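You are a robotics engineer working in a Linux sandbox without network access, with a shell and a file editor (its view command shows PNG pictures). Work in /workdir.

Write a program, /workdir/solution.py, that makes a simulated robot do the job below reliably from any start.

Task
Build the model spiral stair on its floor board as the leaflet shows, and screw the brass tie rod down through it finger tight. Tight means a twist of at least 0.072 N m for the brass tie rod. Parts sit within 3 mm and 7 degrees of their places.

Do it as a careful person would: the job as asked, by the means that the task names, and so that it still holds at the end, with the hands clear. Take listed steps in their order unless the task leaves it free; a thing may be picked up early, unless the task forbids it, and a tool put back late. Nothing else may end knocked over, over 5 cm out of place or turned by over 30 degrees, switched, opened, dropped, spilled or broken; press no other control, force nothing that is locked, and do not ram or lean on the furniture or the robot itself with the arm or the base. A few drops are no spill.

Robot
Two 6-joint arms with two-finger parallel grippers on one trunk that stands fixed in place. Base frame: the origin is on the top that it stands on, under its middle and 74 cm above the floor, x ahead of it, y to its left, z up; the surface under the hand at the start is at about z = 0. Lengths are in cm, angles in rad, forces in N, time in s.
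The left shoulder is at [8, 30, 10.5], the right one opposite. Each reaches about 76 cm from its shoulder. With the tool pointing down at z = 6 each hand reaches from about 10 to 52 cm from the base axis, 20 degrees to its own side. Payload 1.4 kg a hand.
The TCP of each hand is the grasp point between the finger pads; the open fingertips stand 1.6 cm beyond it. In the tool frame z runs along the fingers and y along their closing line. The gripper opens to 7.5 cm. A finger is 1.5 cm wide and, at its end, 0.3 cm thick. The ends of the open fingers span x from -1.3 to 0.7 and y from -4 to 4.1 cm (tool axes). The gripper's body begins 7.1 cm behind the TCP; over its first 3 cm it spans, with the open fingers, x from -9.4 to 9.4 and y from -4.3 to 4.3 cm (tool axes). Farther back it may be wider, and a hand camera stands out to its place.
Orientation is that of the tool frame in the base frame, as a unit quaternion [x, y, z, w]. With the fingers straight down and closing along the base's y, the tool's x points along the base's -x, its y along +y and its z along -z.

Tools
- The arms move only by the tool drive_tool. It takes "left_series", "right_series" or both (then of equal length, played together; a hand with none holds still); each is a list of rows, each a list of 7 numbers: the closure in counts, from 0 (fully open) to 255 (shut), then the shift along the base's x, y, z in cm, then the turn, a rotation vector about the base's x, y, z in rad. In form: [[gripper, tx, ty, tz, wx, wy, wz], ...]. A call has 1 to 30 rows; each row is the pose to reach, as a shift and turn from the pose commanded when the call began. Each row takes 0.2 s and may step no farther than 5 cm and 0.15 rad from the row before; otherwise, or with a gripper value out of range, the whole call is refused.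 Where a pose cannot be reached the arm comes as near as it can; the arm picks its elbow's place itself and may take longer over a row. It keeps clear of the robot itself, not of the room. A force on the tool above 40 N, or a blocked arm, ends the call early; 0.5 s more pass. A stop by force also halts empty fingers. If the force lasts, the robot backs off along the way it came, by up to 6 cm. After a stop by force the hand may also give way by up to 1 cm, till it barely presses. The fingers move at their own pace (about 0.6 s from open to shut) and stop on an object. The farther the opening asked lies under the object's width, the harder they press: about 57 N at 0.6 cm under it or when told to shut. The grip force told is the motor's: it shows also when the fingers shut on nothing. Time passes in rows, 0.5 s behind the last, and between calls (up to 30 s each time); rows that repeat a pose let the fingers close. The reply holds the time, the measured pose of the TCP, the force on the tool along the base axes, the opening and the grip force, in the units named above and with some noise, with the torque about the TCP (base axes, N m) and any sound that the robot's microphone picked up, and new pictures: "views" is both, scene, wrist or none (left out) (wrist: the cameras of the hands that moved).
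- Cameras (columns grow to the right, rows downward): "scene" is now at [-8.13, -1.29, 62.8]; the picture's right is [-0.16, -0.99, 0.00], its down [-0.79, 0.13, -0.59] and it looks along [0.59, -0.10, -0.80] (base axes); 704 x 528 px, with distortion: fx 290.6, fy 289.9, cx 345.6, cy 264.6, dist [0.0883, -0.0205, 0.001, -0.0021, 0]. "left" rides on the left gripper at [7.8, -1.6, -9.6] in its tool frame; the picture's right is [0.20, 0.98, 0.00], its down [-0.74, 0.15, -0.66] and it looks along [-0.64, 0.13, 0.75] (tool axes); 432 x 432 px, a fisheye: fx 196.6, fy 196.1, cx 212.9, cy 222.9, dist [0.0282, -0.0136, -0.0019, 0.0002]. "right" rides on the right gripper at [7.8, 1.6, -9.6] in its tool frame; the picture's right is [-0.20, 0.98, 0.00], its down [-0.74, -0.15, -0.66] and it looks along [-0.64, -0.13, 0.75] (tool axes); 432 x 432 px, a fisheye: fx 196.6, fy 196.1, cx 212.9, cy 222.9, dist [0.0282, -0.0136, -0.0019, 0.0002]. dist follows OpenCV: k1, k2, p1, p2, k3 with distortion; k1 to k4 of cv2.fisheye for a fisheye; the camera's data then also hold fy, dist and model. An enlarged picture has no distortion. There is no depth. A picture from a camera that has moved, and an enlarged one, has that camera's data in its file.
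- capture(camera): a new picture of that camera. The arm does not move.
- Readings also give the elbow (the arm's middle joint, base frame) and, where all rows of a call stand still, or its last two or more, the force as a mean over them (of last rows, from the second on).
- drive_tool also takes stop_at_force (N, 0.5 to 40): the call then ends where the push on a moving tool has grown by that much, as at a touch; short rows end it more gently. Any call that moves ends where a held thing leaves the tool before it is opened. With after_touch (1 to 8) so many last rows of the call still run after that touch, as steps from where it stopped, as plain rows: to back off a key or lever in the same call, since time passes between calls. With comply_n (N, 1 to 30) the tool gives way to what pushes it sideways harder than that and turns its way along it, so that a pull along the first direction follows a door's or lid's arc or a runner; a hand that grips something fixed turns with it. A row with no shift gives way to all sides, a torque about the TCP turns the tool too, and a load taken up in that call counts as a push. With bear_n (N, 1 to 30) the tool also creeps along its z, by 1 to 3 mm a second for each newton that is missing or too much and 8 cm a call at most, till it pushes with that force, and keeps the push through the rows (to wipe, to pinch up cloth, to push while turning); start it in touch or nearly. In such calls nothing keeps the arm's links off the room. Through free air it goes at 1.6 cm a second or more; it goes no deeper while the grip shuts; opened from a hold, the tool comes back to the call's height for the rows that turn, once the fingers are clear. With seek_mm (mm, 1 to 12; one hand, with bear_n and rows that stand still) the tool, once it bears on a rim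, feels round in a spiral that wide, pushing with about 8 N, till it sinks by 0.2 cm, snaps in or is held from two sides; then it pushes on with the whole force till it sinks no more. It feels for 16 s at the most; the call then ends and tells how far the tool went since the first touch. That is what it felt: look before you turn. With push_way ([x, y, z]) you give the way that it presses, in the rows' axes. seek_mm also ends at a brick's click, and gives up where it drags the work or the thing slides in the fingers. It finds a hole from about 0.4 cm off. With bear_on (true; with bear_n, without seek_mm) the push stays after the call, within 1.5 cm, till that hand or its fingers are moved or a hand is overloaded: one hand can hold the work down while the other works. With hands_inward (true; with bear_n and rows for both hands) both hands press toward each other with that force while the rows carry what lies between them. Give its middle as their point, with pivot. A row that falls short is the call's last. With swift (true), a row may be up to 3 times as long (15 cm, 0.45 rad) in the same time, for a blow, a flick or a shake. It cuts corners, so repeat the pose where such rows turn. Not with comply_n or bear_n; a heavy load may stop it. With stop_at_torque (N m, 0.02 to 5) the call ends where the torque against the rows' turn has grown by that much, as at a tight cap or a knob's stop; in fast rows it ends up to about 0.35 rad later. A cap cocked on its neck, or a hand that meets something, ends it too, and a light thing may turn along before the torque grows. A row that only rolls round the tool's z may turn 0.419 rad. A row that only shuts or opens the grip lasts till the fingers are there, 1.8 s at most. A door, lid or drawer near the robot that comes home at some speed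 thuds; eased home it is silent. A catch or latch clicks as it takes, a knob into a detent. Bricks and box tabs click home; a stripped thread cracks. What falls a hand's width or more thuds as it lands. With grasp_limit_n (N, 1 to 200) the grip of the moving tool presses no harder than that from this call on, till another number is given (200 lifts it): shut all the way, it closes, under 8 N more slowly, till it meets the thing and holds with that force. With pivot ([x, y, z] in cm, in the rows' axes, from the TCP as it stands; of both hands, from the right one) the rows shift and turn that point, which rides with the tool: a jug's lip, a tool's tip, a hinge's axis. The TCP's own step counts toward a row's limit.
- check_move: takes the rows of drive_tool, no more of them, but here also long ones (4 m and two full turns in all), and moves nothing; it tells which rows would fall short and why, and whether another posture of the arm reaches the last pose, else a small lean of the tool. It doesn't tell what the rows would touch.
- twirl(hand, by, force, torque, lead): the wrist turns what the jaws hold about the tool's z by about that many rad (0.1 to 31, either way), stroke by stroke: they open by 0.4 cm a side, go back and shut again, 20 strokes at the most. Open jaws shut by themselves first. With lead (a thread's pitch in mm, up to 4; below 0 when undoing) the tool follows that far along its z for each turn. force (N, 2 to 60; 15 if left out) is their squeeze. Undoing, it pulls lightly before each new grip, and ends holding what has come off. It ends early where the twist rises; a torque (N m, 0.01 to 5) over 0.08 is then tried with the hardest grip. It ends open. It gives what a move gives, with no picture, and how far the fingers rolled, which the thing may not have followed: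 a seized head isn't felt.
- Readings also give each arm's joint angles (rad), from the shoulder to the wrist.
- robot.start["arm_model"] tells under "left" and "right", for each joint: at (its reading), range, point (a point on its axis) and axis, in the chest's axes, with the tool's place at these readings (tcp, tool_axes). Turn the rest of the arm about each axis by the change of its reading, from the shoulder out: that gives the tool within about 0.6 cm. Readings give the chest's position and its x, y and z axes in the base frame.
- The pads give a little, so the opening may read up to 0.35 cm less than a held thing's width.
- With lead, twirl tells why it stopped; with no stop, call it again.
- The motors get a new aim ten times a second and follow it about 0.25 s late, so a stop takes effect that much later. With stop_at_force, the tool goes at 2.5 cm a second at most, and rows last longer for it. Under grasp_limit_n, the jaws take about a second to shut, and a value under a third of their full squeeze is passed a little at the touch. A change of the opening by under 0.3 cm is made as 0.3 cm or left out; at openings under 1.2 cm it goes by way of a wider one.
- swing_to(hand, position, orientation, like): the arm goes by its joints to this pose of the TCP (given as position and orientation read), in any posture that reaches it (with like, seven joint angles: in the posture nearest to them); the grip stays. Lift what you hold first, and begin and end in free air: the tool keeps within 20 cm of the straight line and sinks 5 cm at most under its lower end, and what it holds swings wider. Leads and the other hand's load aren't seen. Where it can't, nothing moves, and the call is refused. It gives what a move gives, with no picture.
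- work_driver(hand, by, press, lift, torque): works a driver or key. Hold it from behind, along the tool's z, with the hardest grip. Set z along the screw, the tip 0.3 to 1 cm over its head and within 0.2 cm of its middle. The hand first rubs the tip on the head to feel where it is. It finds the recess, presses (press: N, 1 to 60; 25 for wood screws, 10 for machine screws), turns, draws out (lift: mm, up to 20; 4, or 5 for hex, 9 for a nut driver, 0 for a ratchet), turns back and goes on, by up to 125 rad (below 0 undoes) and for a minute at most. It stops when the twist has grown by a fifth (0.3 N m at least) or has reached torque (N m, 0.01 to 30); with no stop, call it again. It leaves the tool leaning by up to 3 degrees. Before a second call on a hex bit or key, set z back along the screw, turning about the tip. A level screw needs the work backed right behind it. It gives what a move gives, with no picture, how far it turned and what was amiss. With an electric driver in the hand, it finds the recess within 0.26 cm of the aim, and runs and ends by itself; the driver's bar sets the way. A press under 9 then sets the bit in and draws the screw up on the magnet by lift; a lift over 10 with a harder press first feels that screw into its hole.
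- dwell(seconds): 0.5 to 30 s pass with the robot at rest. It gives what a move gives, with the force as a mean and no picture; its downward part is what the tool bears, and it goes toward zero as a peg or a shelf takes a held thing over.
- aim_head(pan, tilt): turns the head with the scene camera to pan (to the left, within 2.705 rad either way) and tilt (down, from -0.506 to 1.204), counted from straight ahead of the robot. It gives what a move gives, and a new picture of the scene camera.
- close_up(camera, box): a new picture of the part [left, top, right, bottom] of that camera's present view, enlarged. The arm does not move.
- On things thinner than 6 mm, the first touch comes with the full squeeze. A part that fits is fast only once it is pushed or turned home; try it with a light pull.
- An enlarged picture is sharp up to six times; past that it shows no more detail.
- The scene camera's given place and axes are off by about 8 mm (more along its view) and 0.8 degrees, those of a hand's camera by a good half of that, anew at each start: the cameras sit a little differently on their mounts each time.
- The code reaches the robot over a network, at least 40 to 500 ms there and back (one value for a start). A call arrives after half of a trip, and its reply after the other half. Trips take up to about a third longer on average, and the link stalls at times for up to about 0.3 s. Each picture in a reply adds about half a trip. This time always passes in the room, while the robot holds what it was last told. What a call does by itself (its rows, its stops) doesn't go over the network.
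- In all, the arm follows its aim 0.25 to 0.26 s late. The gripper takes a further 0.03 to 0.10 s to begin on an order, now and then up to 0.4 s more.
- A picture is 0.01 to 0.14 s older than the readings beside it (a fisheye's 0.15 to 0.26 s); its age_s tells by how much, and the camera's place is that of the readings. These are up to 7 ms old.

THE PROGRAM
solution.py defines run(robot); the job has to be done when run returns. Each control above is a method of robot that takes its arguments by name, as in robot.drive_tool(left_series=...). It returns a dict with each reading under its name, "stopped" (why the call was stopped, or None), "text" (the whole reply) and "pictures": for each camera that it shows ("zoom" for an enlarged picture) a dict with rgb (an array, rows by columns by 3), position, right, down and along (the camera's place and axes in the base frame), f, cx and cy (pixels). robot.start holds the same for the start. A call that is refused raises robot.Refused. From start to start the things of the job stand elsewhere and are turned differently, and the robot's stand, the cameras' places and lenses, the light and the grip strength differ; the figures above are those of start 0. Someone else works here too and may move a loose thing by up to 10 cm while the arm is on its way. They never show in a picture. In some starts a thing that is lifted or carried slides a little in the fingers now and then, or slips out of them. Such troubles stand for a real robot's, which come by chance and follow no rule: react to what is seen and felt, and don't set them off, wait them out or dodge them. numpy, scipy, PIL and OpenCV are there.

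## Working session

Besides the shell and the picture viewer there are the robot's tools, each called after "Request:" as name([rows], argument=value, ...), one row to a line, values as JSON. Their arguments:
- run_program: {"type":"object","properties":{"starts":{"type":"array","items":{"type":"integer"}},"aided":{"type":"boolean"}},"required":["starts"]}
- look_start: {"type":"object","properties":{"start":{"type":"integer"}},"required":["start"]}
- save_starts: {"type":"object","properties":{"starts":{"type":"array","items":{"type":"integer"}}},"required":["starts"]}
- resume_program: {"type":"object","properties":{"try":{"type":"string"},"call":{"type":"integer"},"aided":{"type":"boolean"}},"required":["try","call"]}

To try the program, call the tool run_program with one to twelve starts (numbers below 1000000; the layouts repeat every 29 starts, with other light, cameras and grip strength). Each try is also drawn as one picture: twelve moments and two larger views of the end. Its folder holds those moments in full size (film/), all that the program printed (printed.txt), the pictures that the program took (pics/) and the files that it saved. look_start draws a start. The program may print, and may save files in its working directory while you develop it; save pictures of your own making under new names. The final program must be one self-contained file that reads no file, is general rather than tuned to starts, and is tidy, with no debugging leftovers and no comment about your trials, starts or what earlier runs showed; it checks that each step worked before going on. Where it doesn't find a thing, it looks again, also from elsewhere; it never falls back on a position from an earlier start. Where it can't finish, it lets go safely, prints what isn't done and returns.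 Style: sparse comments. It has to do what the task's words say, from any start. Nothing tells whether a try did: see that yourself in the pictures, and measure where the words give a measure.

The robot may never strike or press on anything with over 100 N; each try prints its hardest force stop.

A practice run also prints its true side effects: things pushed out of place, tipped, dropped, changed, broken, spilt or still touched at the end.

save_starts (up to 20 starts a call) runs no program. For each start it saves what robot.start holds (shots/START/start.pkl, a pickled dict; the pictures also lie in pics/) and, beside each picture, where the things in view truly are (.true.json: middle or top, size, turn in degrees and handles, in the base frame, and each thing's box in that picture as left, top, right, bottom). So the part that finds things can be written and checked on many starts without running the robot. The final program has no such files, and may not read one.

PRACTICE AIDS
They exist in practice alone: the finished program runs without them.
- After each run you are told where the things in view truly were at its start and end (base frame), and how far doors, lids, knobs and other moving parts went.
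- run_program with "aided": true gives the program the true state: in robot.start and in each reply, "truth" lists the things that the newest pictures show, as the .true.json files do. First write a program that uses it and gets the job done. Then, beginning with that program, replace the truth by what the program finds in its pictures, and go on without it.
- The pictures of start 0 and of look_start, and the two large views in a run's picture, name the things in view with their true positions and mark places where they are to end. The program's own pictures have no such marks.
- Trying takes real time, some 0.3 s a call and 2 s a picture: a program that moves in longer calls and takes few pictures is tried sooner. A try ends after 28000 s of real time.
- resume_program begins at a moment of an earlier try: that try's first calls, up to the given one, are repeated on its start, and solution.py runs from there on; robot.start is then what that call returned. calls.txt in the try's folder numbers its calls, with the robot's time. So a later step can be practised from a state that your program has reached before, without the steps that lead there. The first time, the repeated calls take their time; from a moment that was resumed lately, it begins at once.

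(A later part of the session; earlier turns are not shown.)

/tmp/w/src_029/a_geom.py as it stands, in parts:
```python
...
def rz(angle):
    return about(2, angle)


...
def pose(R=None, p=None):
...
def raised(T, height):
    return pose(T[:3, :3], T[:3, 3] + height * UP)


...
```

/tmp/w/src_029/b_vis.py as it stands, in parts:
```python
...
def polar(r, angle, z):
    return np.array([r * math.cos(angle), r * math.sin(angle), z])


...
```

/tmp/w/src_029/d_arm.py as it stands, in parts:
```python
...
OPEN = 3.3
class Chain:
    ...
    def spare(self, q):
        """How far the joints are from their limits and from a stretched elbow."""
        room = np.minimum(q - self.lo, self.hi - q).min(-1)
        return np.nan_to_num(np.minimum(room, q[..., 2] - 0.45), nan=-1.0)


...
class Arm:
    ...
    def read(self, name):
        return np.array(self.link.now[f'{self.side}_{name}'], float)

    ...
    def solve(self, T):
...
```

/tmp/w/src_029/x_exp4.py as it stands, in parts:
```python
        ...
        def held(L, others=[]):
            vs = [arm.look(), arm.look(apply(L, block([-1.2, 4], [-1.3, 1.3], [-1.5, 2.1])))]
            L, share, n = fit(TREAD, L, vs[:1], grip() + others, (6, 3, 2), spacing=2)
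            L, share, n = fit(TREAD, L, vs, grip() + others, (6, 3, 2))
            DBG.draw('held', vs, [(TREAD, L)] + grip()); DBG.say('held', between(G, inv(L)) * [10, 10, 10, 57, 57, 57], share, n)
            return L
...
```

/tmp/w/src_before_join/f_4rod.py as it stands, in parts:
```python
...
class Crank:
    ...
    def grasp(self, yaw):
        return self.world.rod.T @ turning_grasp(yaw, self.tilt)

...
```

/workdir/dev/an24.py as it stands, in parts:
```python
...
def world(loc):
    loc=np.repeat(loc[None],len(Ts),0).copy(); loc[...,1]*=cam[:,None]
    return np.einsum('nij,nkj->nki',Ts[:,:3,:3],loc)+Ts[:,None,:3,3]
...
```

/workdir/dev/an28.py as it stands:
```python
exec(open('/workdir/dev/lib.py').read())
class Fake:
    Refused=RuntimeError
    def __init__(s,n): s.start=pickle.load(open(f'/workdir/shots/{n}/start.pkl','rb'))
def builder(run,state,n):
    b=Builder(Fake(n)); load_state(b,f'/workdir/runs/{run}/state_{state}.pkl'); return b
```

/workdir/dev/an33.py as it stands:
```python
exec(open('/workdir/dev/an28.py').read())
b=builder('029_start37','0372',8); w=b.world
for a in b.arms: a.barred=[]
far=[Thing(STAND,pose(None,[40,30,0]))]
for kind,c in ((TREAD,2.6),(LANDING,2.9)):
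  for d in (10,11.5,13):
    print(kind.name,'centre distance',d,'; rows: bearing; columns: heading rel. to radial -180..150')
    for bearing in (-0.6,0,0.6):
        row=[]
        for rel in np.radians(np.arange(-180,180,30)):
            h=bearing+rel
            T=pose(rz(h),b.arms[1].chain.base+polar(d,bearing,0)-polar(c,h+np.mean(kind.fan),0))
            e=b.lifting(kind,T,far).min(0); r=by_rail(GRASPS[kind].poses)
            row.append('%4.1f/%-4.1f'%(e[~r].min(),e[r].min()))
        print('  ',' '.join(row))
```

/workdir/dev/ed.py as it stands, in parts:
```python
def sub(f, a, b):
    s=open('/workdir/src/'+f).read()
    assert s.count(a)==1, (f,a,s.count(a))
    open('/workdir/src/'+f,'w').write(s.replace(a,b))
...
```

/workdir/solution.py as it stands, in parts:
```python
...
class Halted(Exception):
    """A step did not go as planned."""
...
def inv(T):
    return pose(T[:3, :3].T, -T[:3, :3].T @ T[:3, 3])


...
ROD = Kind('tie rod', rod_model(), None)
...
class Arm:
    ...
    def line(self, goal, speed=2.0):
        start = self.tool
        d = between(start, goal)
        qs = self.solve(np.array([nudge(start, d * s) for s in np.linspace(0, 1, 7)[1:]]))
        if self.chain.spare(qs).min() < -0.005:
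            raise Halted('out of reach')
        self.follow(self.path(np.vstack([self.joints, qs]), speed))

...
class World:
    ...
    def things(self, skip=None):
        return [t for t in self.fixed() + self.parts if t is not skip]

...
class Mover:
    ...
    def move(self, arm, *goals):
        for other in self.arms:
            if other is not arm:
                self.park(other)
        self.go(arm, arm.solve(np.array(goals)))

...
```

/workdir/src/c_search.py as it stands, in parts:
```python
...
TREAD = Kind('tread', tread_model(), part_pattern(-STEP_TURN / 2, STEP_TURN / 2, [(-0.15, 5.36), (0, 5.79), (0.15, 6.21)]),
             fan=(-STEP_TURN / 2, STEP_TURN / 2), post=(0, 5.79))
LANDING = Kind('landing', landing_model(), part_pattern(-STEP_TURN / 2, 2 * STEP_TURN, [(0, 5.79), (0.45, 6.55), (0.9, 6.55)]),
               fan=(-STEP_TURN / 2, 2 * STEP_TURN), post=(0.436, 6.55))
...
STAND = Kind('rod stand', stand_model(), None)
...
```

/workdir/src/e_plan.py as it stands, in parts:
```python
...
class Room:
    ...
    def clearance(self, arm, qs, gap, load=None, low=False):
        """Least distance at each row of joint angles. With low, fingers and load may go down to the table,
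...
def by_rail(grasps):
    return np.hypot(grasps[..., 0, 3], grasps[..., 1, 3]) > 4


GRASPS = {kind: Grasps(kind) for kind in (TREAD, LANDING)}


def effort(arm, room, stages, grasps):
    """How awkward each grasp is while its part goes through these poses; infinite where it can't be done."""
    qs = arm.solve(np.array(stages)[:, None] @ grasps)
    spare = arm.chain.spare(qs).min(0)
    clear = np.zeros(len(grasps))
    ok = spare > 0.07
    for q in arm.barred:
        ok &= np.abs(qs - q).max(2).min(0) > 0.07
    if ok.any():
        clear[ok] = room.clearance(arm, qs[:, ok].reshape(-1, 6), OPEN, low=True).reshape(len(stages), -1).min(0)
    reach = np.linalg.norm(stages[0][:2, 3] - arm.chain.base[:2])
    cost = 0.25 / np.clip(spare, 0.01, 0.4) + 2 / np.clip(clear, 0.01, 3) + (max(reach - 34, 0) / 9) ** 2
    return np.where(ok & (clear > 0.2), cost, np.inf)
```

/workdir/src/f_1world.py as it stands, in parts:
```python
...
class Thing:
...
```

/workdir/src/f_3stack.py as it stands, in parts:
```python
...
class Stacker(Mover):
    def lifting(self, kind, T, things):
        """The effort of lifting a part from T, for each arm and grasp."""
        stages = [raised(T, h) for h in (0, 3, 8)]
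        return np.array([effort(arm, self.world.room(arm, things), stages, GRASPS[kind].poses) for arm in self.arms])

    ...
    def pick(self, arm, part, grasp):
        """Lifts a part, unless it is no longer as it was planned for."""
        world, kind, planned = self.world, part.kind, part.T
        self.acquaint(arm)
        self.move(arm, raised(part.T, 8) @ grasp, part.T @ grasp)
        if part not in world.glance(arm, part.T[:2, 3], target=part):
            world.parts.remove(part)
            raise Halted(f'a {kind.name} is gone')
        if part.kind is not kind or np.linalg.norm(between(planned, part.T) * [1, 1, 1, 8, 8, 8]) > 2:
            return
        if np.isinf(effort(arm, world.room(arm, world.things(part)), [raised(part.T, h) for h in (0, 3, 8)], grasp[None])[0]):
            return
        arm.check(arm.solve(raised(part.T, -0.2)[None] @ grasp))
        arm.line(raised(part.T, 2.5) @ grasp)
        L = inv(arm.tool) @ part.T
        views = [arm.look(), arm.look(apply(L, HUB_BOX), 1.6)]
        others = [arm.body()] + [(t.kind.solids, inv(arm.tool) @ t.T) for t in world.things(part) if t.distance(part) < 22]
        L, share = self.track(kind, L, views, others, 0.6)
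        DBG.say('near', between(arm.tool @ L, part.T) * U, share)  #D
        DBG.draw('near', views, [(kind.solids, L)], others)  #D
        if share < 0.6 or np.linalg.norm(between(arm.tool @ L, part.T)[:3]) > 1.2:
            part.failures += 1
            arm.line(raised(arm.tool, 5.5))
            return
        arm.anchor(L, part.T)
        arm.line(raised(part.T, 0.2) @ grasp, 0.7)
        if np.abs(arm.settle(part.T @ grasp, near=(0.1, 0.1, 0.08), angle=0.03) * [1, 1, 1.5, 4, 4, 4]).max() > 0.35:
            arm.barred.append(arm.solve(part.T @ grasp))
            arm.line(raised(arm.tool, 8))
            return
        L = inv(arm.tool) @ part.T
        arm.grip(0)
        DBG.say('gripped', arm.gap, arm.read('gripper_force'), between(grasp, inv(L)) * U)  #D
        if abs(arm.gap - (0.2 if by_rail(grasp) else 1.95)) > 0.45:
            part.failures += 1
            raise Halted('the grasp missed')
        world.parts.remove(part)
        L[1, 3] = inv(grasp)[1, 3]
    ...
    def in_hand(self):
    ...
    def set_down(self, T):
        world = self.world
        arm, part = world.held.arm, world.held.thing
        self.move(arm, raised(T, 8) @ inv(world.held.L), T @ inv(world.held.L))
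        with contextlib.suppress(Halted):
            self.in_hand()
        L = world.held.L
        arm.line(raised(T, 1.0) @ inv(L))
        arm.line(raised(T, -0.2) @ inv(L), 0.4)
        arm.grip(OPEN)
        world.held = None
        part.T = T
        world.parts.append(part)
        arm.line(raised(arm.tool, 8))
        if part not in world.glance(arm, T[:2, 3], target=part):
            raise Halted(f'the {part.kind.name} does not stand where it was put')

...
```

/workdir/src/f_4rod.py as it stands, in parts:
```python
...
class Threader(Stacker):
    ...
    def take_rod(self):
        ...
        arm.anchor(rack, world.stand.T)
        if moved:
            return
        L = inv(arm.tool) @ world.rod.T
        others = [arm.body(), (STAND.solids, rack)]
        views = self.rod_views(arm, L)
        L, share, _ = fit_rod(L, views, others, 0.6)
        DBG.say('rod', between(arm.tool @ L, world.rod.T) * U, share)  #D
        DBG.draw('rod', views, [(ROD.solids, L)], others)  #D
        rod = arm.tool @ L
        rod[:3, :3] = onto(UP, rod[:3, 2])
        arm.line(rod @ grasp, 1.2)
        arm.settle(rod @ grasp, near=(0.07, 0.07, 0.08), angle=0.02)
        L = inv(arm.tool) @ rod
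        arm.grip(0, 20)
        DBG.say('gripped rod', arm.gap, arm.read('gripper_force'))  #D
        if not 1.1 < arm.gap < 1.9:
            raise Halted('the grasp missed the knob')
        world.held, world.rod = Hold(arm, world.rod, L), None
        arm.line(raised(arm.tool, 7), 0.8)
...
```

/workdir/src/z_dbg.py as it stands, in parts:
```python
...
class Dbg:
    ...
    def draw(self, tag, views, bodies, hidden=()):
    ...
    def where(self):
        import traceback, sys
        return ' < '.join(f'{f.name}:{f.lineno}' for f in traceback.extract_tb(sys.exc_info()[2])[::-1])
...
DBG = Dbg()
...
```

```bash
cd /workdir; cat > dev/an34.py <<'E'
exec(open('/workdir/dev/an28.py').read())
b=builder('029_start37','0372',8); w=b.world
arm=b.arms[1]; arm.barred=[]
room=w.room(arm,[Thing(STAND,pose(None,[40,30,0]))])
for kind,c in ((TREAD,2.6),(LANDING,2.9)):
  G=GRASPS[kind].poses; G=G[by_rail(G)]
  for d,rel in ((10,0),(10,-0.5),(11.5,0),(11.5,-0.5)):
    T=pose(rz(rel),arm.chain.base+polar(d,0,0)-polar(c,rel+np.mean(kind.fan),0))
    print(kind.name,d,rel)
    for h in (0,2.5,4,8):
        qs=arm.solve(raised(T,h)@G); sp=arm.chain.spare(qs); cl=room.clearance(arm,np.nan_to_num(qs),OPEN,low=True)
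        q=np.nan_to_num(qs); j=np.minimum(q-arm.chain.lo,arm.chain.hi-q).argmin(1)
        o=np.argsort([(g[1,0]>0)*10+math.asin(-g[2,0]) for g in G])
        print('  h',h,' '.join(('j%d%5.2f'%(j[i],sp[i]) if sp[i]<0.07 else '%7.1f'%((cl[i]-0.35)/0.13 if cl[i]<0.402 else cl[i])) for i in o))
E
python3 dev/an34.py
```

```text
tread 10 0
  h 0     3.2     3.0     2.9     2.7     2.6     2.6     2.7     2.8 j5-0.10     3.4     3.4     3.2     3.1     3.0     2.9     2.9     3.0 j5-0.11
  h 2.5     3.6     3.6     3.5     3.4     3.3     3.3     3.3     3.4 j5-0.10     3.9     3.9     3.8     3.7     3.6     3.5     3.5     3.6 j5-0.11
  h 4     3.7     4.0     4.0     4.0     3.9     3.9     3.9 j3 0.04 j5-0.10     4.0     4.0     4.0     4.0     4.0     4.0     4.0 j3 0.05 j5-0.11
  h 8 j3-0.07 j3-0.04 j3-0.01 j3 0.01 j3 0.02 j3 0.00 j3-0.04 j3-0.12 j3-0.21 j3-0.08 j3-0.05 j3-0.01 j3 0.01 j3 0.02 j3 0.01 j3-0.03 j3-0.10 j3-0.19
tread 10 -0.5
  h 0     3.0     3.7     3.2     2.8     2.3     1.9     1.5     1.3     1.3     1.8     1.7     1.6     1.7     1.9     2.1 j5-0.02 j5-0.22 j5-0.40
  h 2.5     3.3     4.0     3.8     3.4     3.0     2.6     2.2     2.0     1.9     2.1     2.2     2.2     2.3     2.6     2.9 j5-0.02 j5-0.22 j5-0.40
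  h 4 j3 0.05     4.0     4.0     3.9     3.6     3.3     2.9     2.6 j3 0.04     2.4     2.5     2.7     3.0     3.4     3.7 j5-0.02 j5-0.22 j5-0.40
  h 8 j3-0.12 j3-0.07 j3-0.03 j3 0.01 j3 0.04 j3 0.05 j3 0.04 j3-0.02 j3-0.11 j3-0.07 j3-0.04 j3-0.02 j3-0.00 j3-0.01 j3-0.05 j3-0.12 j5-0.22 j5-0.41
tread 11.5 0
  h 0     3.4     4.0     4.0     4.0     4.0     4.0     4.0     4.0 j5-0.05     3.4     4.0     4.0     4.0     4.0     4.0     4.0     4.0 j5-0.06
  h 2.5     4.0     4.0     4.0     4.0     4.0     4.0     4.0     4.0 j5-0.05     4.0     4.0     4.0     4.0     4.0     4.0     4.0     4.0 j5-0.06
  h 4     4.0     4.0     4.0     4.0     4.0     4.0     4.0     4.0 j5-0.05     4.0     4.0     4.0     4.0     4.0     4.0     4.0     4.0 j5-0.06
  h 8 j3-0.05 j3-0.01 j3 0.02 j3 0.04 j3 0.05 j3 0.03 j3-0.01 j3-0.08 j3-0.17 j3-0.06 j3-0.02 j3 0.02 j3 0.04 j3 0.05 j3 0.04 j3 0.00 j3-0.06 j3-0.15
tread 11.5 -0.5
  h 0     3.4     4.0     4.0     4.0     3.7     3.2     2.9     2.6     2.5     2.9     2.8     2.8     2.9     3.2     3.4 j5-0.02 j5-0.21 j5-0.38
  h 2.5     4.0     4.0     4.0     4.0     4.0     3.9     3.6     3.4     3.1     3.2     3.3     3.4     3.5     3.8     4.0 j5-0.02 j5-0.21 j5-0.38
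  h 4 j3 0.06     4.0     4.0     4.0     4.0     4.0     4.0     3.8     3.6     3.6     3.6     3.8     4.0     4.0     4.0 j5-0.02 j5-0.21 j5-0.38
  h 8 j3-0.11 j3-0.06 j3-0.01 j3 0.04 j3 0.07     4.0     4.0 j3 0.04 j3-0.04 j3-0.02 j3 0.01 j3 0.03 j3 0.03 j3 0.02 j3-0.03 j3-0.09 j5-0.21 j5-0.38
landing 10 0
  h 0     1.3     1.3     1.4     1.4     1.4     1.5     1.6     1.8 j5 0.06     3.2     3.0     2.8     2.6     2.4     2.2     2.1     1.9     1.8
  h 2.5     1.9     2.0     2.1     2.2     2.4     2.5     2.7     2.8 j5 0.06     3.9     3.7     3.6     3.4     3.3     3.1     2.9     2.7     2.6
  h 4     2.6     2.7     2.9     3.0     3.1     3.2 j3 0.06 j3 0.03 j3 0.00     4.0     4.0     4.0     3.9     3.8     3.7     3.6     3.5     3.4
  h 8 j3-0.05 j3-0.04 j3-0.04 j3-0.04 j3-0.05 j3-0.06 j3-0.08 j3-0.11 j3-0.14 j3-0.06 j3-0.04 j3-0.02 j3-0.01 j3 0.01 j3 0.02 j3 0.02 j3 0.02 j3 0.01
landing 10 -0.5
  h 0     2.9     2.8     2.7     2.6     2.6     2.5     2.5     2.4     2.4     3.0     3.0     2.9     2.9     2.8     2.8     2.8     2.8     2.8
  h 2.5     3.6     3.5     3.5     3.4     3.4     3.3     3.3     3.3     3.2     3.7     3.7     3.7     3.6     3.6     3.6     3.6     3.6     3.7
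  h 4     4.0     4.0     4.0     4.0     3.9     3.8     3.8     3.8     3.7     4.0     4.0     4.0     4.0     4.0     4.0     4.0     4.0     4.0
  h 8 j3-0.04 j3-0.03 j3-0.02 j3-0.01 j3-0.01 j3-0.01 j3-0.02 j3-0.03 j3-0.06 j3-0.04 j3-0.03 j3-0.02 j3-0.02 j3-0.01 j3-0.02 j3-0.03 j3-0.05 j3-0.07
landing 11.5 0
  h 0     2.5     2.5     2.6     2.7     2.7     2.8     2.9     3.1 j5 0.06     4.0     4.0     4.0     4.0     3.9     3.7     3.5     3.3     3.1
  h 2.5     3.1     3.1     3.3     3.4     3.6     3.7     3.9     4.0 j5 0.06     4.0     4.0     4.0     4.0     4.0     4.0     4.0     4.0     3.9
  h 4     3.6     3.8     4.0     4.0     4.0     4.0     4.0 j3 0.07 j3 0.04     4.0     4.0     4.0     4.0     4.0     4.0     4.0     4.0     4.0
  h 8 j3-0.01 j3-0.00 j3-0.00 j3-0.01 j3-0.02 j3-0.03 j3-0.05 j3-0.08 j3-0.12 j3-0.04 j3-0.02 j3 0.00 j3 0.02 j3 0.03 j3 0.05 j3 0.05 j3 0.05 j3 0.05
landing 11.5 -0.5
  h 0     4.0     4.0     4.0     4.0     4.0     4.0     3.9     3.9     3.9     4.0     4.0     4.0     4.0     4.0     4.0     4.0     4.0     4.0
  h 2.5     4.0     4.0     4.0     4.0     4.0     4.0     4.0     4.0     4.0     4.0     4.0     4.0     4.0     4.0     4.0     4.0     4.0     4.0
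  h 4     4.0     4.0     4.0     4.0     4.0     4.0     4.0     4.0     4.0     4.0     4.0     4.0     4.0     4.0     4.0     4.0     4.0     4.0
  h 8 j3-0.01 j3-0.00 j3 0.01 j3 0.02 j3 0.02 j3 0.02 j3 0.01 j3-0.00 j3-0.02 j3-0.01 j3-0.00 j3 0.01 j3 0.01 j3 0.01 j3 0.01 j3 0.00 j3-0.02 j3-0.04
```

```bash
cd /workdir; cat > /tmp/w/e3.py <<'E'
exec(open('/workdir/dev/ed.py').read())
sub('e_plan.py', '''    return np.hypot(grasps[..., 0, 3], grasps[..., 1, 3]) > 4
''', '''    return np.hypot(grasps[..., 0, 3], grasps[..., 1, 3]) > 4


def hover(grasps):
    """How far the hand goes straight down to a part, and up with it."""
    return np.where(by_rail(grasps), 4.0, 8.0)
''')
sub('e_plan.py', '''def effort(arm, room, stages, grasps):''', '''def effort(arm, room, stages, grasps, heights=0):''')
sub('e_plan.py', '''    qs = arm.solve(np.array(stages)[:, None] @ grasps)
''', '''    tools = np.array(stages)[:, None] @ grasps
    tools[..., 2, 3] += heights
    qs = arm.solve(tools)
''')
open('/workdir/src/e_plan.py','a').write('''

def lift_effort(arm, room, T, grasps):
    return effort(arm, room, [T] * 3, grasps, np.outer([0, 0.4, 1], hover(grasps)))
''')
sub('f_3stack.py', '''        stages = [raised(T, h) for h in (0, 3, 8)]
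        return np.array([effort(arm, self.world.room(arm, things), stages, GRASPS[kind].poses) for arm in self.arms])''',
'''        return np.array([lift_effort(arm, self.world.room(arm, things), T, GRASPS[kind].poses) for arm in self.arms])''')
sub('f_3stack.py', "world, kind, planned = self.world, part.kind, part.T", "world, kind, planned, height = self.world, part.kind, part.T, hover(grasp)")
sub('f_3stack.py', "self.move(arm, raised(part.T, 8) @ grasp, part.T @ grasp)", "self.move(arm, raised(part.T, height) @ grasp, part.T @ grasp)")
sub('f_3stack.py', "effort(arm, world.room(arm, world.things(part)), [raised(part.T, h) for h in (0, 3, 8)], grasp[None])[0]", "lift_effort(arm, world.room(arm, world.things(part)), part.T, grasp[None])[0]")
sub('f_3stack.py', "arm.line(raised(arm.tool, 5.5))", "arm.line(raised(arm.tool, height - 2.5))")
sub('f_3stack.py', '''            arm.line(raised(arm.tool, 8))
            return''', '''            arm.line(raised(arm.tool, height))
            return''')
sub('f_3stack.py', '''        arm.line(raised(arm.tool, 8))
        self.in_hand()''', '''        arm.line(raised(arm.tool, height))
        self.in_hand()''')
sub('f_3stack.py', '''        arm, part = world.held.arm, world.held.thing
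        self.move(arm, raised(T, 8) @''', '''        arm, part, height = world.held.arm, world.held.thing, hover(inv(world.held.L))
        self.move(arm, raised(T, height) @''')
sub('f_3stack.py', "arm.line(raised(arm.tool, 8))", "arm.line(raised(arm.tool, height))")
sub('f_4rod.py', '''        DBG.draw('rod', views, [(ROD.solids, L)], others)  #D
''', '''        DBG.draw('rod', views, [(ROD.solids, L)], others)  #D
        if share < 0.4:
            raise Halted('the tie rod is not to be seen in its stand')
''')
E
python3 /tmp/w/e3.py; grep -h "\] rod \[" runs/02[6-9]_start*/log.txt | awk '{print $NF}' | sort -n | head -5; python3 dev/an33.py | head -8; ./build.sh x_full.py; python3 dev/undef.py solution.py | grep -v "unused local"; rm -rf /tmp/w/src_032; cp -r src /tmp/w/src_032
```

```text
0.871
0.892
0.901
0.924
0.936
tread centre distance 10 ; rows: bearing; columns: heading rel. to radial -180..150
    1.8/inf   1.9/11.3  2.1/inf   4.5/inf   8.7/3.0   inf/2.0   inf/2.0   8.2/2.0   7.2/2.0   3.3/9.6   2.1/inf   1.8/inf 
    1.9/inf   2.0/inf   2.2/inf   4.5/inf   9.1/3.0   inf/2.2   inf/2.1   8.1/2.1   4.1/2.1   2.8/9.7   2.1/inf   1.9/inf 
    2.0/inf   2.1/inf   2.3/inf   4.2/inf  11.2/3.3   inf/2.2   inf/2.2   8.8/2.1   4.4/2.2   2.9/8.6   2.2/12.6  2.0/inf 
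tread centre distance 11.5 ; rows: bearing; columns: heading rel. to radial -180..150
    1.5/inf   1.6/7.7   1.8/11.8  2.6/10.4  4.0/2.2   7.3/1.7   8.6/1.9   3.6/1.7   3.1/1.6   2.1/7.9   1.7/inf   1.5/9.6 
    1.6/inf   1.7/8.4   1.8/12.6  2.8/11.2  4.1/2.2   9.0/1.7   9.4/1.9   3.7/1.7   2.7/1.6   2.1/8.0   1.7/inf   1.6/10.9
    1.6/inf   1.7/9.1   1.8/12.7  2.7/11.7  7.0/2.4   9.5/1.7  10.2/1.9   4.0/1.7   2.8/1.7   2.1/7.8   1.8/8.1   1.7/12.3
unused globals ['Grasps', 'Resumed', 'load_state', 'os', 'run']
unused methods []
```

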